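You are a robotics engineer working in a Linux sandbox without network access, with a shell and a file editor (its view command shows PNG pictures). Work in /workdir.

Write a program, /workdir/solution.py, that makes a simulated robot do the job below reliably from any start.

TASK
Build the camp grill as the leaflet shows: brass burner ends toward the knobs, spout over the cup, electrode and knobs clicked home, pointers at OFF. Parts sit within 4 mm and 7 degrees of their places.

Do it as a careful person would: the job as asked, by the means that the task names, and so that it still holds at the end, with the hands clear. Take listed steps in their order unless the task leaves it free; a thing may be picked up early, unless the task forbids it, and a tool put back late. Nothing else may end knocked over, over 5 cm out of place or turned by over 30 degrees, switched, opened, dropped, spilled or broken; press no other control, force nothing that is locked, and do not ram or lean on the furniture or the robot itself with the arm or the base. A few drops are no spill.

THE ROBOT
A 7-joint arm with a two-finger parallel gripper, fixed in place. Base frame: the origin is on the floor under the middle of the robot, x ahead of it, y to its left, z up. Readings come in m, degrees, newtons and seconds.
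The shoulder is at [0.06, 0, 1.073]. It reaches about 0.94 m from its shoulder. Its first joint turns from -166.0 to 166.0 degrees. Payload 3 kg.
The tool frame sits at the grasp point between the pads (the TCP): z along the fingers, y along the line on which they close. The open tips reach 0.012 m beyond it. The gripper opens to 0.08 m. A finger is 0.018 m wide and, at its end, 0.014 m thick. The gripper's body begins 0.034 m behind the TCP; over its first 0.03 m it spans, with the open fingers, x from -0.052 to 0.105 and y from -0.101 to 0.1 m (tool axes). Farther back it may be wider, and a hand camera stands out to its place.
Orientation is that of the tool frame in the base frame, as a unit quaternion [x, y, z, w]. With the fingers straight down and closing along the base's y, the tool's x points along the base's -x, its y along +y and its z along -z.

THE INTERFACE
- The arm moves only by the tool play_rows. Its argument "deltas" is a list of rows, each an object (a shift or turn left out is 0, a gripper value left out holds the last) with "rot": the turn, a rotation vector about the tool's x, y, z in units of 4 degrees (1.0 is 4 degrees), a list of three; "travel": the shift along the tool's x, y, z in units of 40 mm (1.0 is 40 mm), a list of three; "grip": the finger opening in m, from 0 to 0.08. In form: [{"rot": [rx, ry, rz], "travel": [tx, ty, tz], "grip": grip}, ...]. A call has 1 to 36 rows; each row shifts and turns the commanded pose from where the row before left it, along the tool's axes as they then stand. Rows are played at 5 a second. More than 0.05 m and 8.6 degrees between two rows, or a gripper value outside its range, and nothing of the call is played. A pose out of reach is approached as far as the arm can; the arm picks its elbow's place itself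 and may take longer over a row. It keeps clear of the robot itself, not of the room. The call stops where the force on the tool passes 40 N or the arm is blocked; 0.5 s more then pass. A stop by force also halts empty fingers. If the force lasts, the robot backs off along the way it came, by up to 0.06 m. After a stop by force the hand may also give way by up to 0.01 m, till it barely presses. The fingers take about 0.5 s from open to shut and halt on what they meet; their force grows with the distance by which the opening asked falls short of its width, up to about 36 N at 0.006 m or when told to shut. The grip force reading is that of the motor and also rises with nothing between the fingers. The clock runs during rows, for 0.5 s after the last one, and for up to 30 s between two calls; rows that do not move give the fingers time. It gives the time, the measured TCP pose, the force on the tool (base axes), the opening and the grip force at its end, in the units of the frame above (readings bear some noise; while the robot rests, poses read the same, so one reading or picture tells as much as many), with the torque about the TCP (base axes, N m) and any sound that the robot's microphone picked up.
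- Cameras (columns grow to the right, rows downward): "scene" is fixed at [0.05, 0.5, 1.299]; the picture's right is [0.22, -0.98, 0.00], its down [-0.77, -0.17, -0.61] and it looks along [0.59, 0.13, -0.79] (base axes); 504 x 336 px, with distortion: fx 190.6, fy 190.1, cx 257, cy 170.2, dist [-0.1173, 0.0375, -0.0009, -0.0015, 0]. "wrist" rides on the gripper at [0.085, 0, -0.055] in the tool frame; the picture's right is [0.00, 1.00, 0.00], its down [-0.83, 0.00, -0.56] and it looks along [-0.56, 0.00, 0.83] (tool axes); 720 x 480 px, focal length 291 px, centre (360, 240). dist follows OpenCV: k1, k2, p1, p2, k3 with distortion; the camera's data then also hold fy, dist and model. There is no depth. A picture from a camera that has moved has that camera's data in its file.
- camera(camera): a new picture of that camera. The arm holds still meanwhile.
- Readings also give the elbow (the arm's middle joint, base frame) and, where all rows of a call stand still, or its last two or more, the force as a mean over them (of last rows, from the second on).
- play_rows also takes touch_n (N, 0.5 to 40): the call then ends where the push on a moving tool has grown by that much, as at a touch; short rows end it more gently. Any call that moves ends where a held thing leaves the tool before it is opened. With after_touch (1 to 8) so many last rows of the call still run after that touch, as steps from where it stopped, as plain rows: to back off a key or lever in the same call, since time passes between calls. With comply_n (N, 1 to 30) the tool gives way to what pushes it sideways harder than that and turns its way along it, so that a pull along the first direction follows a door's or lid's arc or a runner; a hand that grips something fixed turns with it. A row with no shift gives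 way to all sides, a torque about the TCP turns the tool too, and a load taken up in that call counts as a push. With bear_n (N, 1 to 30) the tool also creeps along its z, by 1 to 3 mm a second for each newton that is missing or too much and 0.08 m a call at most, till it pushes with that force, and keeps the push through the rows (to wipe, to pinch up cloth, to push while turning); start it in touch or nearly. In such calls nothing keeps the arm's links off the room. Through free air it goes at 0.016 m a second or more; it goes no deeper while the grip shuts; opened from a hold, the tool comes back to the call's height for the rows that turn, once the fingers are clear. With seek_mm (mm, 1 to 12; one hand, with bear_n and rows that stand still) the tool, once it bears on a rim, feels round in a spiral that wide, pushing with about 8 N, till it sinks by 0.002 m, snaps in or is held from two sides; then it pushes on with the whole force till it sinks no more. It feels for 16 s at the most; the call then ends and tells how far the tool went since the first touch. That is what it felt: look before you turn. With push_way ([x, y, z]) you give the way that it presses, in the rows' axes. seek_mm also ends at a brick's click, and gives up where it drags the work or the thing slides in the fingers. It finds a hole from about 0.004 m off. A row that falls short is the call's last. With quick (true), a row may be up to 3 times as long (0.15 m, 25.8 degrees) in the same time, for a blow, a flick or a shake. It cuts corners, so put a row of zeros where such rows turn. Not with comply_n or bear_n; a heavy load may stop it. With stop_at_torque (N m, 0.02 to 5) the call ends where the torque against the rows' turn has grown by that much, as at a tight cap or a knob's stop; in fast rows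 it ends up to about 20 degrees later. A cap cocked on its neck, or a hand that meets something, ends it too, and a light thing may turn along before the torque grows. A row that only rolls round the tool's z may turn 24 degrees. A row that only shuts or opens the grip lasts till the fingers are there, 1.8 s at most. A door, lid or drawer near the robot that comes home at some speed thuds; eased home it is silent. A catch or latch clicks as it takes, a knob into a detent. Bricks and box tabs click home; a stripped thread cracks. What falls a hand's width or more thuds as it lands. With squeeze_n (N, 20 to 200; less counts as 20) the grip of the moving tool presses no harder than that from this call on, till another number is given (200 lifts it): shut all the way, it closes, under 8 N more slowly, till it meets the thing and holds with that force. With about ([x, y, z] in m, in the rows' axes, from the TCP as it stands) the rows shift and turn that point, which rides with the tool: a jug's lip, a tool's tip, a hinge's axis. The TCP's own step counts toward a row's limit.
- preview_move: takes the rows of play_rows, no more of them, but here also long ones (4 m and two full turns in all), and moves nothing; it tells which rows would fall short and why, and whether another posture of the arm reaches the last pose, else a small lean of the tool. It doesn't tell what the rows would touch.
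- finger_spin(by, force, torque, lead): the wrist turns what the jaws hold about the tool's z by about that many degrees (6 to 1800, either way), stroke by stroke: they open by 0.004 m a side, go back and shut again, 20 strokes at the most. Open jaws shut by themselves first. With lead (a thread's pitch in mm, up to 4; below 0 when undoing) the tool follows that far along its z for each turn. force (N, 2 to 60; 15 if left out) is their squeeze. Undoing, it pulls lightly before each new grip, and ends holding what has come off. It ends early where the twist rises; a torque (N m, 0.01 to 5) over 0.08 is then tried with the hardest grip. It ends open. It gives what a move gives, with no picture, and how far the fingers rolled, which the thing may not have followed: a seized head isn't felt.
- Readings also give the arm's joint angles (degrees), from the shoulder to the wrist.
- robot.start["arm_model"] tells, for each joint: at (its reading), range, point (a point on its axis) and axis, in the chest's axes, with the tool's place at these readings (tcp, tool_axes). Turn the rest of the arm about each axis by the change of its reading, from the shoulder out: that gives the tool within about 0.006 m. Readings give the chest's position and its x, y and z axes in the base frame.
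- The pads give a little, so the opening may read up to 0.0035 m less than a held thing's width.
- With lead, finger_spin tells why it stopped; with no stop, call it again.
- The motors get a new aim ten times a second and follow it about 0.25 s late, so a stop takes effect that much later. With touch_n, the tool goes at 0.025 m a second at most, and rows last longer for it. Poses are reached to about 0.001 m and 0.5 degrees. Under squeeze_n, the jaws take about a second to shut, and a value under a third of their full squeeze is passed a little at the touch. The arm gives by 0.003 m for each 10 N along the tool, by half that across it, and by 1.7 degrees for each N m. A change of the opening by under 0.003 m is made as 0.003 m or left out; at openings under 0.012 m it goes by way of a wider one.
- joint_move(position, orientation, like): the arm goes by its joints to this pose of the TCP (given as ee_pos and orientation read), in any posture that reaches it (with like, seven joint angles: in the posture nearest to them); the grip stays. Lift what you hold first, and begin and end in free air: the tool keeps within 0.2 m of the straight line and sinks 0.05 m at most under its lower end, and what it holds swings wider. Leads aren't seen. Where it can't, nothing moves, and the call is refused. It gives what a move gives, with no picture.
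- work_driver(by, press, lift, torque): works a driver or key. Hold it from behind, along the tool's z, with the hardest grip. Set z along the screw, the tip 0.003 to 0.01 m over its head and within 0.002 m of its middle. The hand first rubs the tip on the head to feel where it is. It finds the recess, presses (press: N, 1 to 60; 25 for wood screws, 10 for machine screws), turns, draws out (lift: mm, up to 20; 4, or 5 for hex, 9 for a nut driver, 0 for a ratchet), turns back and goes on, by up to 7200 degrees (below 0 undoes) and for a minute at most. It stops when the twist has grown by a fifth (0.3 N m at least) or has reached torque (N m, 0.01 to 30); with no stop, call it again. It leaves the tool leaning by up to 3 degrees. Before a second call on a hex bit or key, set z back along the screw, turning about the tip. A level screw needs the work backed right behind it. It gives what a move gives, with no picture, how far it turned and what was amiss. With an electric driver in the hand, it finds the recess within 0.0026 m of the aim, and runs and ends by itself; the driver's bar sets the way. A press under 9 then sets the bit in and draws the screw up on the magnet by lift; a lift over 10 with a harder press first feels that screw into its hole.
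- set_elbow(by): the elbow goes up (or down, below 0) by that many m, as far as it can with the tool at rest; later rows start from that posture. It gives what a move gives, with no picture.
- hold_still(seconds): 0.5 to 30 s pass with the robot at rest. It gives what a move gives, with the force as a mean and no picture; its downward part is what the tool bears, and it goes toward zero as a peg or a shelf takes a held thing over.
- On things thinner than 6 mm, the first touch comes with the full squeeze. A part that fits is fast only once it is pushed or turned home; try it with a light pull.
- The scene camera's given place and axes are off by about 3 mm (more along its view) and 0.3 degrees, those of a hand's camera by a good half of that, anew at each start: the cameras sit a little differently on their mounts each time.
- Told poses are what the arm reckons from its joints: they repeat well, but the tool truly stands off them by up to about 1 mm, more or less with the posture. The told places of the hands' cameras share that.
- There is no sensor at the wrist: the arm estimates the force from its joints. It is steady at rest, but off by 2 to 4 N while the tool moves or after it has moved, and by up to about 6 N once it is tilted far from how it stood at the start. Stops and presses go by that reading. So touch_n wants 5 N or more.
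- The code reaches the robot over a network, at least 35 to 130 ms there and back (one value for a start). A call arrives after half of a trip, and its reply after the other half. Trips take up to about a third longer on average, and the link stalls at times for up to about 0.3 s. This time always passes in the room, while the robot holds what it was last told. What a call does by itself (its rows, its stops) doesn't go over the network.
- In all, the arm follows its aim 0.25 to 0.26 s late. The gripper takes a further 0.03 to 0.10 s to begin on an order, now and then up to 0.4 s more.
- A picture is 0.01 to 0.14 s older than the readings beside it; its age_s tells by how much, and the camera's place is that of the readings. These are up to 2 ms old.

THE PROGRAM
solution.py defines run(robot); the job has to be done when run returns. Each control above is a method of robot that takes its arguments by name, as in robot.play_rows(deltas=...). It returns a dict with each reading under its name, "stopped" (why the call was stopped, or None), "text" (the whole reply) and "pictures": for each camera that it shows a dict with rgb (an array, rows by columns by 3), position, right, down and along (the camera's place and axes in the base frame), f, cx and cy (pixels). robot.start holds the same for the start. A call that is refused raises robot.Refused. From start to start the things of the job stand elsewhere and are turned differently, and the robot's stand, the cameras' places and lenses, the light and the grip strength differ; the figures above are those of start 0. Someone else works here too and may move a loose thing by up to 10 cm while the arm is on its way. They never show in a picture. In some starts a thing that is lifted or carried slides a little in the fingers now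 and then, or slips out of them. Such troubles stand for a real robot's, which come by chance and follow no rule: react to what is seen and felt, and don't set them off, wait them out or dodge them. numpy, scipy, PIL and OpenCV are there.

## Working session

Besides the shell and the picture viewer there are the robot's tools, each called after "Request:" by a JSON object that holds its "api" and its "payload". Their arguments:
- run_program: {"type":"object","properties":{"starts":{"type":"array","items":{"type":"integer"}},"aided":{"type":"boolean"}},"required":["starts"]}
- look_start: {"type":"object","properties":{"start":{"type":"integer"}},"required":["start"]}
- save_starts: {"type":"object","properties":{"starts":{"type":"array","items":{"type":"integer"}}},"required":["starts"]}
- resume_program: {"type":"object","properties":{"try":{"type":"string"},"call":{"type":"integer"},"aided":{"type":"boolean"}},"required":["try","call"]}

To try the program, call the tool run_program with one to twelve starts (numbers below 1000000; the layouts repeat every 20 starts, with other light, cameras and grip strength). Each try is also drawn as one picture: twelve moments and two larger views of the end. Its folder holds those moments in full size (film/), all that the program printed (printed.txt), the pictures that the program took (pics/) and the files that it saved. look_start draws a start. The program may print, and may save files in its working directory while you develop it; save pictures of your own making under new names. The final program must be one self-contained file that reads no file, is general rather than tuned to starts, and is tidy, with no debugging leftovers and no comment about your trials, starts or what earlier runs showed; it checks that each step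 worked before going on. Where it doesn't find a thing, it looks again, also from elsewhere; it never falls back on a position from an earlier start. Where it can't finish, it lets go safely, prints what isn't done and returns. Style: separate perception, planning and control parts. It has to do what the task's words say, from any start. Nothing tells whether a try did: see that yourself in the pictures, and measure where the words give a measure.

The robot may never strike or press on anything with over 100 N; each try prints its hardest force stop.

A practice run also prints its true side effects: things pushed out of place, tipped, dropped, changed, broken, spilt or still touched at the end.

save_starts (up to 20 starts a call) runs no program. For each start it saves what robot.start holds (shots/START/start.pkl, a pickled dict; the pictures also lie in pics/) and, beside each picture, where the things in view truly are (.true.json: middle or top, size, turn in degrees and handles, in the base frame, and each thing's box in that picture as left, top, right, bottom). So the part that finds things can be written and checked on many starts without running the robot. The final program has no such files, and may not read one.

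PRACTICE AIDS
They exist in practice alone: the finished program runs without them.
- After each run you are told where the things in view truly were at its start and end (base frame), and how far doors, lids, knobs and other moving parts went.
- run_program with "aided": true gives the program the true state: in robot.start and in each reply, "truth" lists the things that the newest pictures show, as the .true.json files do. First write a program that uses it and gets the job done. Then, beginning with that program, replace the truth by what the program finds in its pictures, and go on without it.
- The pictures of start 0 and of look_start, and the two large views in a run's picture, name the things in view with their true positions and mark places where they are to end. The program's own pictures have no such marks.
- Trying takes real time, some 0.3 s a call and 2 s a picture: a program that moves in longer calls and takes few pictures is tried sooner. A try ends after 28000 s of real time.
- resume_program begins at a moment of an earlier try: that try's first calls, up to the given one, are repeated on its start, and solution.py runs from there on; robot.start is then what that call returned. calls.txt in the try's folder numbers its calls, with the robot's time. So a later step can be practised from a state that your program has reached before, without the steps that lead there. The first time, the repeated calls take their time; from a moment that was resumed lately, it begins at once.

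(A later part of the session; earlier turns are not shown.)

```bash
cd /workdir; cat src/00_head.py src/25_kinds.py src/27_relief.py
```

```text
"""Builds the camp grill with the wrist camera's help.

Order of work, as on the leaflet: electrode, burners, flame shields, grease cup,
knobs, cooking plate, wind guards.
"""

from contextlib import suppress
from copy import copy
from dataclasses import dataclass, replace
from functools import cached_property
from itertools import product

import cv2
import numpy as np
from scipy.ndimage import minimum_filter, minimum_filter1d
from scipy.spatial import ConvexHull
from scipy.spatial.transform import Rotation
# ----------------------------------------------------------------------------
# Models: how each kind of thing rests, is gripped and is seated
# ----------------------------------------------------------------------------

def tool_down(heading, pitch=0.0):
    """Fingers down with the camera looking toward heading; pitch leans the fingers that way."""
    return turn(z=heading) @ turn(y=180 - pitch)


@dataclass(eq=False)
class Grip:
    tool: np.ndarray            # the tool's pose in the part's frame
    width: float
    cost: float = 0.0
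    tilt: float = 0.0           # how far the part is tipped up while it is carried
    bottoms: bool = False       # the fingertips go down till they touch
    doubt: float = 0.0          # by how much the part may turn out narrower
    becomes: "Grip" = None      # the grip that results, if the fingers turn the part as they shut

    @property
    def result(self):
        return self.becomes or self


@dataclass(eq=False)
class Kind:
    name: str
    shape: Shape
    count: int = 1
    span: float = 360.0         # the turn after which it looks the same
    round: bool = False
    reversal: np.ndarray = None  # the turn after which it looks only nearly the same
    packed: tuple = (frame(),)  # how it may lie in its tray
    rests: tuple = (frame(),)   # how it may lie on a level top
    falls: tuple = ()           # in which attitudes it is looked for after a fall
    floor: float = None         # the height of its floor, if parts may be laid on that
    grips: tuple = ()
    spare_grips: tuple = ()     # those that only serve to lay it down elsewhere
    presses: tuple = ()         # where the fingertips may rest on it to slide it
    seats: tuple = ()           # its places in the firebox's frame
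    jams: tuple = ()            # how it may wedge between its guides as it is let go, in the seat's frame
    stands: tuple = ()          # places there from which a lying one can be taken to its seat
    entry: float = 0.0          # how far above its seat it meets its guides
    way_in: tuple = ()          # the poses through which it goes into its guides, in the seat's frame
    aside: float = 0.0          # how far from the side it must be looked at, being thin
    squeeze: float = 200.0
    push: float = 0.0           # the force that clicks it home


def turned_alike(kind, pose, step=30):
    """The poses at which a part sits just as well as at this one; a round one is turned in steps."""
    return [pose @ turn(z=angle) for angle in np.arange(0, 360, step if kind.round else kind.span)]


def unrolled(kind, pose):
    """The pose of a round part, told with its y upward as for its grips."""
    return max(turned_alike(kind, pose, 2), key=lambda alike: alike[2, 1]) if kind.round else pose


def pinches(points, headings, width, pitches=(0,), cost=0.0, reach_cost=0.01):
    """Grips from above; those near the part's middle and with an upright tool cost least."""
    return [Grip(shift(*point) @ tool_down(heading, pitch), width,
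                 cost + reach_cost * np.hypot(*point[:2]) + abs(pitch) / 30)
            for point in points for heading in headings for pitch in pitches]


def presses_on(points, headings, opening, cost=0.0):
    """Poses with the fingertips resting on these points."""
    return [Grip(shift(*point) @ tool_down(heading, pitch) @ shift(-8 * np.sign(pitch), 0, -FINGER_TIP), opening,
                 cost + np.hypot(*point[:2]) / 100 + abs(pitch) / 30)
            for point in points for heading in headings for pitch in (0, -15, 15, -30, 30, -42)]


def rolled(*angles, spins=(0,)):
    return [turn(x=angle) @ turn(z=spin) for angle in angles for spin in spins]


def lying(rest, grips):
    """Grips that are told for a part lying as in rest, in the part's own frame."""
    return [replace(grip, tool=inverse(rest) @ grip.tool) for grip in grips]


ALONG_Y, ALONG_X, ALL_ROUND = (0, 180), (90, 270), range(0, 360, 30)
LEANS = (0, -10, 10, -20, 20)
ON_ITS_SIDE = shift(0, 22, 6.5) @ turn(x=90)


def electrode_kind():
    """A lying electrode is first stood in a post. A hemmed-in one is pinched by its ends, above its pins."""
    across = [Grip(shift(0, -along, 14 + abs(pitch) / 6.5) @ tool_down(90, pitch), 13,
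                   abs(pitch) / 30 + abs(along - 2) / 10)
              for along in (2, 6, -2) for pitch in (0, -10, 10, 20)]
    off_middle = [Grip(shift(0, -along, FINGER_TIP + tip) @ tool_down(heading), 13, abs(along) / 10 + tip / 5)
                  for along in (1, 6, 10, 14, 17, -4, -8, -12, -15) for heading in ALONG_X for tip in (2, 5, 8)]
    by_ends = [Grip(shift(0, -0.75, 6.5) @ tool_down(heading, pitch) @ shift(aside, 0, -FINGER_TIP - above), 26.5,
                    above + abs(pitch) / 40 + (aside / 6) ** 2, bottoms=True)
               for heading, pitch, above, aside
               in grid_of(ALONG_Y, range(-30, 31, 10), (2.8, 4.2), (0, -3.5, 3.5, -6, 6))]
    return Kind("electrode", electrode_shape(), round=True, reversal=shift(z=45.5) @ turn(y=180),
                packed=(shift(z=2), ON_ITS_SIDE), rests=(ON_ITS_SIDE,),
                falls=rolled(0, 25, 50, 70, 90, 110, 130, 155, 180),
                grips=pinches([(0, 0, 29)], ALL_ROUND, 13, (0, -15, 15)) + lying(ON_ITS_SIDE, across),
                spare_grips=lying(ON_ITS_SIDE, off_middle + by_ends), seats=(shift(0, 0, 22.5),), entry=9, push=25,
                stands=[shift(x, y, POST_TOP - 9.5) for x, y in POSTS])


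def tipped(angle):
    """The plate in its own frame, opened like a lid about its back pins, or its front pins for an angle below 0."""
    hinge = shift(0, 78 * np.sign(angle), 2.5)
    return raised(hinge, 10 * np.sin(np.radians(abs(angle)))) @ turn(x=-angle) @ inverse(hinge)


def left_to_tip(pose, angle):
    """What is left of the angle for a plate that may already lean that way."""
    leaning = np.degrees(np.arcsin(-pose[2, 1] * np.sign(angle)))
    return np.sign(angle) * np.clip(abs(angle) - leaning, 0, abs(angle))


def hanging(pose, grip):
    """A part that lies at the pose, as it is carried off in this grip."""
    return pose @ tipped(left_to_tip(pose, grip.tilt))


def plate_grips():
    """Held level by its rim the plate pries the fingers open, so it is carried hanging."""
    return [Grip(shift(x, 86 * side, 26 + abs(pitch) / 11) @ tool_down(heading, pitch), 4,
                 (40 - tilt) / 8 + (x / 25) ** 2 + abs(pitch) / 5, -side * tilt, True)
            for x, side in ((0, 1), (-25, 1), (25, 1), (-20, -1), (20, -1), (-35, -1), (35, -1))
            for heading, pitch, tilt in grid_of(ALONG_Y, (0, -28, 28), (40, 34, 28, 22, 15))]


def scoop(grip, angle):
    """The grip for a guard that lies flat: one finger comes in under its top edge and lifts it to the other."""
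    edge = shift(0, 0, 68)
    tool = edge @ turn(x=-angle) @ shift(0, 34.5 * np.sign(angle)) @ inverse(edge) @ grip.tool
    return Grip(tool, 72, grip.cost + 2, becomes=grip)


def guard_kind(name, length):
    """A guard has little play lengthwise: one corner goes in first and is slid to its channel's end.

    One that lies flat is pinched by its edges and laid across a corner of the plate, to be scooped up from there.
    """
    seats, corner = GUARD_SEATS[length], shift(length / 2)
    slanted = corner @ turn(y=np.degrees(13 / length)) @ inverse(corner)
    way_in = [shift(x, 0, z) @ slanted for x, z in ((-4.5, 28), (-4.5, 15), (2.2, 15))]
    way_in += [shift(2.2, 0, 14), shift(z=8)]
    points = grid_of(np.linspace(22 - length / 2, length / 2 - 22, 7), (0,), (61,))
    grips = [grip for pitch in (12, 22, 0, -12, 32, -22, 42)
             for grip in pinches(points, ALONG_Y, 2.8, (pitch,), (abs(pitch - 12) - abs(pitch)) / 30, 0.025)]
    scoops = [scoop(grip, angle) for grip in grips for angle in (20, -20, 31, -31) if abs(grip.tool[0, 3]) < 30]
    flat = [shift(z=1.4) @ turn(x=90) @ turn(z=angle) @ shift(z=-34) for angle in (0, 180)]
    by_edges = [Grip(shift(x, 34 * np.sign(roll), tip) @ turn(x=roll)
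                     @ shift(0, -34 * np.sign(roll), FINGER_TIP) @ tool_down(heading),
                     68 - roll ** 2 / 120, abs(x) / 15 + tip / 2 + abs(roll) / 20, bottoms=True)
                for x, heading, tip, roll in grid_of((0, -15, 15, -30, 30), ALONG_Y, (0.8, 1.8), (0, -7, 7, -14, 14))]
    presses = presses_on([(0, 0, 2.8)], ALONG_X, 60) + presses_on(
        grid_of(np.linspace(22 - length / 2, length / 2 - 22, 5), (0,), (2.8,)), ALL_ROUND, 14, 0.5)
    stands = [shift(105 * x, 75 * y, PLATE_SEAT + 30) @ turn(z=np.degrees(np.arctan2(x, -y)) + skew) @ flat[0]
              for x, y, skew in grid_of(SIDES, SIDES, (0, -20, 20, -40, 40))]
    return Kind(name, guard_shape(length), len(seats), 180, rests=rolled(90, -90), grips=grips + scoops,
                falls=rolled(0, 15, 30, 45, 90, 135, 150, 165),
                spare_grips=lying(flat[0], by_edges) + lying(flat[1], by_edges),
                presses=lying(flat[0], presses) + lying(flat[1], presses),
                seats=seats, stands=stands, entry=22, way_in=way_in, aside=60)


PLATE_SEAT = 73.3
FIREBOX = Kind("firebox", firebox_shape())
LEAFLET = Kind("leaflet", leaflet_shape())
BURNER_TRAY = Kind("burner tray", tray_shape(260, 130), floor=TRAY_FLOOR)
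PLATE_TRAY = Kind("plate tray", tray_shape(270, 190, holder=True), floor=TRAY_FLOOR)
ELECTRODE = electrode_kind()
BURNER = Kind("burner", burner_shape(), 2, reversal=turn(z=180),
              rests=rolled(0, 90, 180, 270), falls=rolled(0, 35, -35, 90, 180, 270),
              grips=pinches(grid_of((0, -20, 20, -40, 40), (0,), (16,)), ALONG_Y, 20, LEANS),
              presses=[press for rest, top in zip(rolled(0, 90, 180, 270), (8, 10, 8, 10)) for press in lying(
                  rest @ shift(z=-8), presses_on(grid_of((-12, 30, -55), (0,), (top,)), ALONG_X, 50)
                  + presses_on(grid_of((-85, -45, 20, 60), (0,), (top,)), ALL_ROUND, 2, 1.0))],
              seats=[shift(0, 45 * side, 29) for side in SIDES], entry=11,
              jams=[shift(0, 0.5 * side, 1.6) @ turn(x=9 * side) for side in SIDES])
SHIELD = Kind("flame shield", shield_shape(), 2, 180, rests=rolled(0, 156, -156), falls=rolled(0, 30, 70, 120, 156),
              grips=pinches(grid_of((0, -25, 25, -50, 50), (0,), (14,)), ALONG_Y, 40)
              + pinches(grid_of((0, -25, 25, -50, 50), (0,), (15.2,)), ALONG_Y, 40, (-10, 10), 0.6),
              presses=pinches([(0, 14 * side, 16.7 + FINGER_TIP) for side in SIDES], ALONG_X, 70, LEANS)
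              + [press for side in SIDES for press in lying(turn(x=156 * side) @ shift(0, -9.2 * side, -13.2),
                                                            pinches([(0, 0, FINGER_TIP)], ALONG_X, 70, LEANS))],
              seats=[shift(0, 45 * side, 52) for side in SIDES], entry=10)
CUP = Kind("grease cup", cup_shape(), span=180,
           rests=rolled(0, 180) + rolled(90, spins=(0, 90, 180, 270)),
           falls=rolled(0, 180) + rolled(30, 60, 90, spins=(0, 90)),
           grips=pinches([(0, 0, 31)], ALONG_X, 55.2, LEANS)
           + pinches([(-27, 0, 31), (27, 0, 31)], ALONG_X, 1.2, LEANS, 1.0)
           + pinches([(0, -19, 31), (0, 19, 31)], ALONG_Y, 1.2, LEANS, 1.0),
           seats=(shift(0, -118, 29),), entry=16, squeeze=20)
KNOB = Kind("knob", knob_shape(), 2, reversal=turn(z=180),
            rests=rolled(0, 131, -131, 180) + rolled(90, spins=range(0, 360, 5)),
            falls=rolled(0, 131, 180) + rolled(35, spins=(0, 90, 180, 270)) + rolled(90, spins=range(0, 180, 30)),
            grips=pinches([(0, 0, 31.8)], ALONG_Y, 11) + pinches([(0, 0, 32.6)], ALONG_Y, 11, (-10, 10), 0.8),
            spare_grips=pinches([(0, 0, 15)], ALL_ROUND, 33, cost=1.5),
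            seats=[shift(165, 45 * side, 61.5) for side in SIDES], entry=14, push=25)
PLATE = Kind("cooking plate", plate_shape(), falls=rolled(0, 28, -28), floor=12.7, grips=plate_grips(),
             seats=(shift(z=PLATE_SEAT),), entry=9)
SHORT_GUARD = guard_kind("short wind guard", 130)
LONG_GUARD = guard_kind("long wind guard", 190)

ORDER = (ELECTRODE, BURNER, SHIELD, CUP, KNOB, PLATE, LONG_GUARD, SHORT_GUARD)
# ----------------------------------------------------------------------------
# Geometry: free space above the table
# ----------------------------------------------------------------------------

class Relief:
    """How high things stand over each square mm. What is above it can also leave straight up."""

    BORDER = 90

    def __init__(self, things, heading):
        local = [(shape, turn(z=-heading) @ pose) for shape, pose in things]
        outline = np.vstack([apply(pose, shape.hull) for shape, pose in local])[:, :2]
        corner = outline.min(0) - self.BORDER
        self.to_map = shift(*-corner) @ turn(z=-heading)
        heights = np.full((outline.max(0) + self.BORDER - corner).astype(int), TABLE_TOP, np.float32)
        for shape, pose in things:
            for planes, corners in zip(shape.planes, shape.corners):
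                self._stamp(heights, planes @ inverse(self.to_map @ pose), apply(self.to_map @ pose, corners))
        self.maps = {0: heights}

    @staticmethod
    def _stamp(heights, planes, corners):
        low, high = np.floor(corners.min(0)).astype(int), np.ceil(corners.max(0)).astype(int) + 1
        x, y = np.ogrid[low[0]:high[0], low[1]:high[1]]
        top, bottom = corners[:, 2].max() + 0 * (x + y), corners[:, 2].min() + 0 * (x + y)
        for a, b, c, d in planes:
            level = (0.3 * np.hypot(a, b) - d - a * x - b * y) / (c if abs(c) > 1e-6 else 1e-6)
            top, bottom = (np.minimum(top, level), bottom) if c > -1e-6 else (top, np.maximum(bottom, level))
        patch = heights[low[0]:high[0], low[1]:high[1]]
        patch[:] = np.maximum(patch, np.where(top >= bottom, top, 0))

    def _heights(self, x, y, margin):
        """The height at these places of the map, with all things widened by the margin."""
        if margin not in self.maps:
            self.maps[margin] = cv2.dilate(self.maps[0], np.ones((2 * margin + 1,) * 2, np.uint8))
        rows, columns = self.maps[0].shape
        return self.maps[margin].take(np.clip(x + 0.5, 0, rows - 1).astype(np.int32) * columns
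                                      + np.clip(y + 0.5, 0, columns - 1).astype(np.int32))

    def room(self, poses, points, *margins):
        """For each margin and pose, how far the points stay above things widened by that margin."""
        poses, points = (self.to_map @ np.reshape(poses, (-1, 4, 4))).astype(np.float32), np.float32(points).T
        rooms = []
        for some in np.array_split(poses, len(poses) * points.shape[1] // 200000 + 1):
            x, y, z = (some[:, :3, :3] @ points + some[:, :3, 3:]).transpose(1, 0, 2)
            rooms.append([(z - self._heights(x, y, margin)).min(1) for margin in margins])
        return np.hstack(rooms)

    def dropped(self, spots, feet, margin, settles):
        """The poses of a body let down over each spot; one that settles tips till it is lowest."""
        centres = np.float32(apply(self.to_map, np.c_[spots, np.zeros(len(spots))])).T
        offsets, feet = np.float32(feet @ self.to_map[:3, :3].T), np.float32(feet)
        lifts = self._heights(offsets[:, :1] + centres[0], offsets[:, 1:2] + centres[1], margin) - feet[:, 2:]
        heights, slopes = lifts.max(0), np.zeros((len(spots), 2), np.float32)
        uneven = np.flatnonzero(np.ptp(lifts + feet[:, 2:], axis=0) > 2 if settles else [])
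        lifts, along = lifts[:, uneven], np.float32(np.linalg.svd(feet[:, :2])[2])
        for step, way in product((0.3, 0.2, 0.1, 0.05, 0.025), (along[0], -along[0], along[1], -along[1])):
            tipped_lifts = lifts - (feet[:, :2] @ (step * way))[:, None]
            lower = tipped_lifts.max(0) < heights[uneven] - 0.1
            lifts[:, lower] = tipped_lifts[:, lower]
            heights[uneven[lower]] = lifts[:, lower].max(0)
            slopes[uneven[lower]] += step * way
        poses = np.tile(np.eye(4), (len(spots), 1, 1))
        poses[:, :3, 3] = np.c_[spots, heights]
        if len(uneven):
            poses[uneven, :3, :3] = Rotation.from_rotvec(np.c_[slopes[uneven, ::-1] * (1, -1), 0 * uneven]).as_matrix()
        return poses
```

```bash
cd /workdir; grep -n "def burner_shape" -A 22 src/20_models.py; cat tmp/al6.py; cat src/30_fit.py | sed -n 120,229p
```

```text
150:def burner_shape():
151-    """The brass end points along x."""
152-    shape = Shape(4)
153-    shape.solid([(x + end * inset, side * (10 - inset), z) for x, end in ((-100, 1), (74.8, -1)) for side in SIDES
154-                 for inset, z in ((0, 0), (0, 13.5), (2, 16))])
155-    for height in (0.8, 15.2):
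156-        shape.rectangle((-98.8, 74), (-8.8, 8.8), height)
157-    shape.spacing = 2
158-    shape.rod((75, 0, 8), (99.7, 0, 8), 7.4)
159-    shape.circle((99.7, 0, 8), 7.3, (1, 0, 0))
160-    for x, y in grid_of(61.7 - 7.015 * np.arange(23), (-4, 4)):
161-        shape.circle((x, y, 16), 1.25, fine=True)
162-    shape.paints.append(("brass", np.vstack([ring_points((x, 0, 8), (1, 0, 0), 7.4, 8)[0] for x in (81, 87, 93)])))
163-    shape.paint("steel", (-85, -45, -5, 35, 65), (0,), (16,))
164-    return shape
165-
166-
167-def shield_shape():
168-    """A sheet bent to a roof with two lips."""
169-    shape = Shape(4)
170-    outer = [(-20, 0), (-20, 10), (0, 19), (20, 10), (20, 0)]
171-    inner = [(-18.4, 0), (-18.4, 9), (0, 17.3), (18.4, 9), (18.4, 0)]
172-    for k in range(4):
import sys; sys.path.insert(0,'/workdir/dev')
from bench import *
def one(f):
    L=pickle.load(open(f,'rb')); lens=Lens(); lens.mount=L['views'][-1]['mount']; lens.white=L['views'][-1]['white']; out=[]; V=L['views']
    def vw(e):
        e['rgb']=cv2.imdecode(e['jpg'],1); return View(e,e['tool'],e['opening'],lens)
    for i,d in enumerate(V[:-1]):
        if 'load' in d or 'load' not in V[i+1] or V[i+1]['load'][0]!='burner': continue
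        T=[Thing(KN[k],p,s) for k,p,s in d['world']]
        t=min((x for x in T if x.kind is BURNER),key=lambda x:np.linalg.norm(x.middle-d['tool'][:3,3]))
        if min(np.linalg.norm(np.array(q['centre'])*1e3-t.middle) for q in d['truth'])>2.5: continue
        O=[(x.kind.shape,x.pose) for x in T if x is not t]; r=[]
        for vs in ([vw(V[i-1])],[vw(V[i-1]),vw(V[i])]):
            q=[support(vs,BURNER.shape,fit_pose(vs,BURNER.shape,t.pose@shift(7.015*k),STANDING,(2.5,2.75,3,2,2),O),O,.75) for k in (0,-2,-1,1,2)]
            r+=[q[0]-x for x in q[1:]]
        out.append(r)
    return out
cv2.setNumThreads(1)
with mp.Pool(2) as P: R=np.array(sum(P.map(one,sorted(glob.glob('/workdir/runs/04[034]*/log.pkl'))),[]))
np.set_printoptions(precision=3,suppress=True,linewidth=150); print(len(R)); print(np.percentile(R,[0,5,25,50,100],axis=0))
    bend = np.minimum(left[best] - 2 * middle[best] + right[best], -1e-6)
    offset = steps[2:-2][best[1]] + np.clip(0.25 * (left[best] - right[best]) / bend, -0.25, 0.25)
    level = profile[:, 2:-2].mean(2)[best]
    return offset, np.where(merit[best] > 0, middle[best] * np.sqrt(120.0 / (level + 20.0)), 0.0)


def match_edges(view, shape, pose, reach, others=()):
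    """For each edge point: its place, how a shift moves it across the edge, the gap, a weight."""
    points, pixels, normals = visible_edges(view, shape, pose, others, reach)
    if not len(points):
        return np.zeros((0, 3)), np.zeros((0, 3)), np.zeros(0), np.zeros(0)
    offset, strength = nearest_edges(view, pixels, normals, reach)
    seen = apply(inverse(view.camera) @ pose, points)
    slope = np.c_[normals, -(normals * seen[:, :2]).sum(1) / seen[:, 2]] * view.focal / seen[:, 2:]
    return apply(pose, points), slope @ view.camera[:3, :3].T, offset, np.clip((strength - 1.5) / 6.0, 0.0, 1.0)


def match_all(views, shape, pose, reach, others=()):
    matches = [match_edges(view, shape, pose, reach, others) for view in views]
    return [np.concatenate(column) for column in zip(*matches)]


def by_twist(points, slope, pivot):
    """How a twist of the thing in the frame pivot moves its edge points."""
    slope = slope @ pivot[:3, :3]
    return np.c_[slope, np.radians(np.cross(apply(inverse(pivot), points), slope))]


def robust_solve(matrix, offset, weight, slack, home, scale):
    """Least squares, held toward home, that discounts edges which disagree with the rest."""
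    stiffness = 1.0 / np.asarray(slack, float) ** 2
    step = np.zeros(matrix.shape[1])
    for _ in range(5):
        trust = weight / (1 + ((offset - matrix @ step) / scale) ** 2) ** 2
        normal = matrix.T @ (matrix * trust[:, None]) + np.diag(stiffness)
        step = np.linalg.solve(normal, matrix.T @ (trust * offset) + stiffness * home)
    return step


def fit_pose(views, shape, pose, slack, reaches=(6, 4, 3, 2, 2), others=(), pivot=None, anchor=None):
    """Moves the pose till the model's edges lie on those of the pictures.

    slack tells, for the six freedoms of the frame pivot, how far the thing is likely off anchor.
    """
    anchor = pose if anchor is None else anchor
    pivot = shift(*apply(anchor, shape.middle)) if pivot is None else pivot
    for reach in reaches:
        points, slope, offset, weight = match_all(views, shape, pose, reach, others)
        home = to_twist(inverse(pivot) @ anchor @ inverse(pose) @ pivot)
        step = robust_solve(by_twist(points, slope, pivot), offset, weight, slack, home, 0.5 * reach)
        pose = pivot @ from_twist(step) @ inverse(pivot) @ pose
    return pose


def edge_support(views, shape, pose, others=()):
    """The share of the edges in view that the pictures confirm, and their number."""
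    _, _, offset, weight = match_all(views, shape, pose, 2.5, others)
    agreement = np.sqrt(weight) * np.exp(-(offset / 1.2) ** 2)
    return agreement.sum() / max(len(offset), 1), len(offset)


def colour_support(views, shape, pose, others=()):
    """How well the least matching of the model's colours in view is confirmed."""
    found = {}
    for view in views:
        for colour, facing in shape.spots_from(apply(inverse(pose), view.camera[:3, 3])).items():
            shown = apply(pose, facing)[view.shows(apply(pose, facing), others)]
            if len(shown):
                found.setdefault(colour, []).extend(view.lens.likeness(view.colours(shown), colour))
    return min((np.mean(values) for values in found.values()), default=0.0 if shape.paints else 1.0)


def support(views, shape, pose, others=(), colourless=0.4):
    """From 0 to 1, how well the pictures bear out that the thing is at this pose."""
    share, count = edge_support(views, shape, pose, others)
    in_view = min(1.0, count / min(len(shape.points) / 4, 100))
    return share * in_view * min(1.0, colourless + colour_support(views, shape, pose, others))


def calibrate(views, shape, pose):
    """Finds the camera's place on the tool from views of a thing that stands on the table."""
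    lens, count = views[0].lens, len(views)
    anchor = planar(*pose[:2, 3], TABLE_TOP, yaw_of(pose))
    told, cameras = [view.tool for view in views], [view.camera for view in views]
    for reach in (10, 8, 8, 6, 6, 5, 4, 3, 3, 2, 2, 2):
        play = (0.1, 0.1, 0.1, 0.02, 0.02, 0.02) if reach > 5 else (0.4, 0.4, 0.4, 0.05, 0.05, 0.05)
        slack = np.r_[20, 20, 0.3, 0.05, 0.05, 5, 3, 3, 3, 0.4, 0.4, 0.4, np.tile(play, count)]
        equations = []
        for number, view in enumerate(views):
            points, slope, offset, weight = match_edges(view, shape, pose, reach)
            by_camera = -by_twist(points, slope, view.camera)
            by_view = np.kron(np.eye(count)[number], by_camera)
            equations.append((np.c_[by_twist(points, slope, pose), by_camera, by_view], offset, weight))
        home = [inverse(pose) @ anchor, inverse(lens.mount) @ NOMINAL_MOUNT]
        home += [inverse(camera) @ tool @ lens.mount for camera, tool in zip(cameras, told)]
        step = robust_solve(*(np.concatenate(column) for column in zip(*equations)), slack,
                            np.concatenate([to_twist(way) for way in home]), 0.5 * reach).reshape(-1, 6)
        pose, lens.mount = pose @ from_twist(step[0]), lens.mount @ from_twist(step[1])
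        cameras = [camera @ from_twist(step[1]) @ from_twist(own) for camera, own in zip(cameras, step[2:])]
        for view, camera in zip(views, cameras):
            view.tool = camera @ inverse(lens.mount)
    return pose


def table_white(views, points):
    """The colour of the bare table: the light share of what is seen at these points."""
    colours = np.vstack([view.colours(points[view.shows(points)]) for view in views])
    level = colours.min(1)
    low, high = np.percentile(level, [65, 90])
    return np.median(colours[(level >= low) & (level <= high)], 0)
```

```bash
cd /workdir; cat dev/pb.py; cat dev/drop.py; cat tmp/q_shield.py; cat dev/res2.sh; cat dev/trace.py | head -80
```

```text
# pb.py [pattern...] : plans for the fallen parts of the saved cases, in a world as it would be at that step
from bench import *
def staged(W,kind):
    fb=W.one(FIREBOX)
    for k in ORDER[:ORDER.index(kind)]:
        W.things=[t for t in W.things if t.kind is not k]+[Thing(k,fb.pose@s,i) for i,s in enumerate(k.seats)]
    W.things=[t for t in W.things if not(t.kind is kind and t.seat is None and (tilt_of(t.pose)>3 or t in W.lying_on(fb)))]
    W.things=[t for t in W.things if not(t.kind.grips and t.seat is None and t.kind is not ELECTRODE and (tilt_of(t.pose)>3 or t in W.lying_on(fb)))]
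    return W
def settled(kind,pose):
    r=max(kind.rests,key=lambda r:(pose[:3,:3]@r[2,:3])[2]); top=pose[:3,:3]@r[2,:3]; low=apply(pose,kind.shape.hull)[:,2].min(); m=apply(pose,kind.shape.middle)
    return shift(*m[:2])@resting_on(low,kind.shape,turn(*unit(np.cross(top,UP))*np.degrees(np.arccos(min(1,top[2]))))@pose)
def play(P,W,t,show=True):
    out=[]
    for _ in range(5):
        h=not is_roomy(P.seating(t)) and P.hindrance(t)
        if h: out.append('clear '+h.kind.name[:4]); W.things.remove(h); continue
        p=P.best_plan(t)
        if p is None: return out+['NOGRIP']
        tool=t.pose@p.grip.tool
        if p.way is not None:
            end=t.pose@p.way[-1]; out.append('slide%.0f'%gap(t.pose,end)[0]); t.pose=end
            t.pose=come_to_rest(t.kind,end); t.pose[2,3]-=P.relief(t).room(t.pose,t.kind.shape.skin(14),0)[0][0]
            continue
        out.append('flip '*bool(p.swing)+'%s(%.1f w%.0f+%.0f p%.0f)'%('seat' if p.place.seat is not None else p.place.host.kind.name[:7]+'%.0f'%tilt_of(p.place.pose),p.cost,p.grip.width,p.opening-p.grip.width,180-tilt_of(tool)))
        if p.place.seat is not None: return out
        t.pose=p.place.pose if p.place.host.kind is FIREBOX else shift(z=(p.place.host.pose@shift(z=p.place.host.kind.floor))[2,3]-apply(p.place.pose,t.kind.shape.hull)[:,2].min())@settled(t.kind,p.place.pose)
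    return out+['LOOP']
def setup(name):
    n=pickle.load(open(f'/workdir/tmp/cases/{name}.pkl','rb')); kind=KN[n['kind']]
    W=World(); W.things=[Thing(KN[k],p,s) for k,p,s in n['world']]; staged(W,kind)
    t=Thing(kind,pickle.load(open(f'/workdir/tmp/true/{name}.pkl','rb')))
    if kind.round: t.pose=max(turned_alike(kind,t.pose,2),key=lambda p:p[2,1])
    W.things=[o for o in W.things if not(o.kind is kind and overlap(kind.shape,o.pose,t.pose))]+[t]
    return n,W,Planner(Kinematics(*n['arm']),W),t
def one(name):
    n,W,P,t=setup(name); t0=time.process_time(); s=f"{name:9s} {t.kind.name[:5]} T{n['truth']['tilt']:<3d} {apply(inverse(W.one(FIREBOX).pose),t.middle).round().astype(int).tolist()} "
    if crowded(t.kind.shape,t.pose,W.others(t)): return s+'crowded'
    return s+' '.join(play(P,W,t))+' %.0fs'%(time.process_time()-t0)
if __name__=='__main__':
    cv2.setNumThreads(1)
    with mp.Pool(2) as Q:
        for s in Q.imap(one,names(sys.argv[1:])): print(s,flush=True)
# practice only: lets go of a part on purpose, to exercise the recovery
import random, zlib
DROP_CHANCE=globals().get('DROP_CHANCE',{})
MOST_TROUBLES=16
_dropped=set()
_put=Handler.put
def _drop_put(self,place):
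    s=self.scout; kind=s.load.kind; key=(kind.name,len(self.world.free_seats(kind)))
    rng=random.Random(zlib.crc32(repr((key,np.round(self.world.one(FIREBOX).pose[:2,3],2).tolist(),globals().get('DROP_SEED',0))).encode()))
    if key not in _dropped and rng.random()<DROP_CHANCE.get(kind.name,0):
        _dropped.add(key); arm=self.arm; goal=self.hover(place); share=rng.choice([0,rng.random(),rng.random(),rng.random(),1.0])
        route=next(r for r in self.planner.routes(arm.pose,arm.joints,goal,s.body(),self.planner.relief()) if arm.can_follow([*r,goal]))
        part=route[:max(1,round(share*len(route)))]
        if share>0: arm.take_route(part,part[-1])
        if globals().get('DROP_ROLL'):
            up=raised(arm.pose,max(0,915-arm.pose[2,3])); arm.move(up)
            sg=np.sign(up[:3,1]@(up[:3,3]*(1,1,0))) or 1
            for a in (DROP_ROLL,DROP_ROLL-15,DROP_ROLL-30):
                g=up@turn(x=-sg*a)
                if arm.can_follow([g]): arm.move(g); break
            arm._note(arm.robot.play_rows(deltas=[{'grip':0.07}])); arm.rest(1); arm.move(up)
        _say('DROP',kind.name,'%.2f'%share,(arm.pose@s.hold)[:3,3])
        arm._note(arm.robot.play_rows(deltas=[{'grip':min(arm.opening+8,80)/1000}])); arm.rest(1)
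        raise Dropped('let go on purpose: '+kind.name)
    return _put(self,place)
Handler.put=_drop_put
# a part that fails again and again is written off, so that the try goes on with the others
MOST_TROUBLES,MOST_MOVES,MOST_WIDE_SEARCHES=24,50,99
_KINDS=globals().get('KINDS',ORDER); _skip={}; _tries={}
_free=World.free_seats
Job.undone=lambda s:[k for k in _KINDS if len(s.world.free_seats(k))>_skip.get(k.name,0)]
_next=Job.next_part
def _next_part(s,kind):
    key=(kind.name,len(s.world.free_seats(kind)),_skip.get(kind.name,0)); _tries[key]=_tries.get(key,0)+1
    if _tries[key]>6 or (_tries[key]>2 and sum("can't be gripped" in l or 'was found' in l for l in _LOG[-40:] if '>> ' in l and kind.name in l)>0):
        _skip[kind.name]=len(s.world.free_seats(kind)); raise Trouble('WRITTEN OFF '+kind.name)
    return _next(s,kind)
Job.next_part=_next_part
DROP_CHANCE={'flame shield':1}
KINDS=(BURNER,SHIELD)
DROP_SEED=6
DROP_ROLL=85
#!/bin/bash
# res2.sh RUN VIEW KINDS X Y : resume build that first searches round a point
cd /workdir; python3 dev/mkstate.py $1 $2 | cut -c1-22
cat > tmp/q_res.py <<F
KINDS=($3,); DROP_CHANCE={}
_r0=Scout.get_bearings
def _r1(self):
    _r0(self); self.track_down(np.array([$4,$5,760.]))
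Scout.get_bearings=_r1
F
python3 dev/build.py dev/spy.py dev/trace.py dev/state.py tmp/q_res.py dev/drop.py
import traceback
_LOG=[]
def _say(*a):
    _LOG.append(f'[{len(_S.calls)}|v{len(_S.views)-1}] '+' '.join(str(x) for x in a))
np.set_printoptions(precision=1,suppress=True,linewidth=200)
def _wrap(cls,name,after=None,before=None):
    f=getattr(cls,name)
    def g(self,*a,**k):
        b=before(self,*a,**k) if before else None
        r=f(self,*a,**k)
        if after: after(self,r,b,*a,**k)
        return r
    setattr(cls,name,g)
_wrap(World,'refit',before=lambda s,t,*a,**k:t.pose.copy(),after=lambda s,r,b,t,*a,**k:_say('refit',t.kind.name,'%.2f'%t.support,to_twist(inverse(b)@t.pose),'z%.1f'%t.pose[2,3]))
def _look_after(s,r,b):
    _S.views[-1]['world']=[(t.kind.name,t.pose.copy(),t.seat) for t in s.world.things]
    if s.load:
        _S.views[-1]['load']=(s.load.kind.name,s.hold.copy(),b)
        _say('hold','%.2f'%s.load.support,to_twist(s.hold@inverse(b)),'o%.1f'%s.arm.opening,'F',s.arm.force)
_wrap(Scout,'look',before=lambda s:None if s.hold is None else s.hold.copy(),after=_look_after)
_wrap(Handler,'sink',after=lambda s,r,b,goal,h,*a,**k:_say('sink',h[-1],'err',(s.arm.pose-goal)[:3,3],rotation_vector(inverse(goal)@s.arm.pose),'F',s.arm.force,str(s.arm.stopped)[:30]))
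_wrap(Handler,'swing',after=lambda s,r,b,p,o:s.scout.grip.tilt and _say('swing',o,s.scout.grip.tilt,to_twist(inverse(p)@s.arm.pose@s.scout.hold),'o%.1f'%s.arm.opening,'F',s.arm.force,str(s.arm.stopped)[:30]))
_wrap(Handler,'guide',after=lambda s,r,b,p,*a:len(p)==5 and _say('guide',to_twist(inverse(p[-1])@s.arm.pose@s.scout.hold),'F',s.arm.force,str(s.arm.stopped)[:30]))
_wrap(Planner,'best_plan',after=lambda s,r,b,t,*a:len(a)<2 and _say('plan',t.kind.name,r and ('%.1f o%.1f w%.1f'%(r.cost,r.opening,r.grip.width),r.grip.tool[:3,3],'h%.0f'%heading_of(t.pose@r.grip.tool),'p%.0f'%(180-tilt_of(t.pose@r.grip.tool)),r.way and len(r.way),r.place and (r.place.host.kind.name,r.place.seat,round(tilt_of(r.place.pose))))))
_wrap(Planner,'hindrance',after=lambda s,r,b,t:_say('hindrance',r and r.kind.name))
_wrap(Arm,'take_usual_posture',after=lambda s,r,b:_say('unwound',s.joints.round(),s.stopped))
_wrap(Handler,'close_on',after=lambda s,r,b,t,p:_say('closed o%.1f'%s.arm.opening,'F',s.arm.force))
_wrap(Handler,'lower',after=lambda s,r,b,g,*a:_say('lower',r,'short %.1f'%(s.arm.pose[2,3]-g[2,3]),'clicks',s.arm.clicks))
_wrap(Scout,'travel',after=lambda s,r,b,*a:abs(s.arm.joints[2])>25 and _say('q',s.arm.joints.round().astype(int)))
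def _truth(kind=None): return [(t['centre'],t['yaw'],t['tilt']) for t in _S.truth or [] if t['name'].split()[-1] in kind.name+' tube'*(kind is BURNER)]
_wrap(World,'strays',after=lambda s,r,b,k,*a:_say('stray',k.name,[('%.2f'%q,apply(p,k.shape.middle),'%.0f %.0f'%(yaw_of(p),tilt_of(p))) for q,p in r[:3]],'TRUE',_truth(k)))
_wrap(World,'find_moved',after=lambda s,r,b,t,*a:_say('moved',t.kind.name,r,t.pose[:3,3]))
_wrap(Job,'recover',before=lambda s,t:_say('RECOVER',t,s.scout.load and s.scout.load.kind.name,s.arm.pose[:3,3],s.arm.stopped))
def _inst(s,r,b,t,*a):
    if t.seat is not None: _say('seat',t.kind.name,apply(inverse(s.world.seat_pose(t.kind,t.seat)),t.middle)-t.kind.shape.middle)
_wrap(Job,'move',after=_inst)
MOST_TROUBLES=6
_print=print
def print(*a):
    _say('>>',*a)
_run=run
def run(robot):
    global _S
    _S=Spy(robot); t0=time.process_time()
    try: _run(_S)
    except Exception: _say(traceback.format_exc()); _print(traceback.format_exc()[-300:])
    finally:
        _print(' | '.join(l.split('>> ')[1].replace('let go on purpose:','DROP').replace('set down on the way','down').replace('is not where it should be','amiss').replace("can't be gripped where it lies",'NOGRIP').replace('the ','').replace('wind guard','') for l in _LOG if '>> ' in l and 'in place' not in l)[:900])
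        _say('cpu %.0f'%(time.process_time()-t0)); open('trace.txt','w').write('\n'.join(_LOG)+'\n'); _S.save()
```

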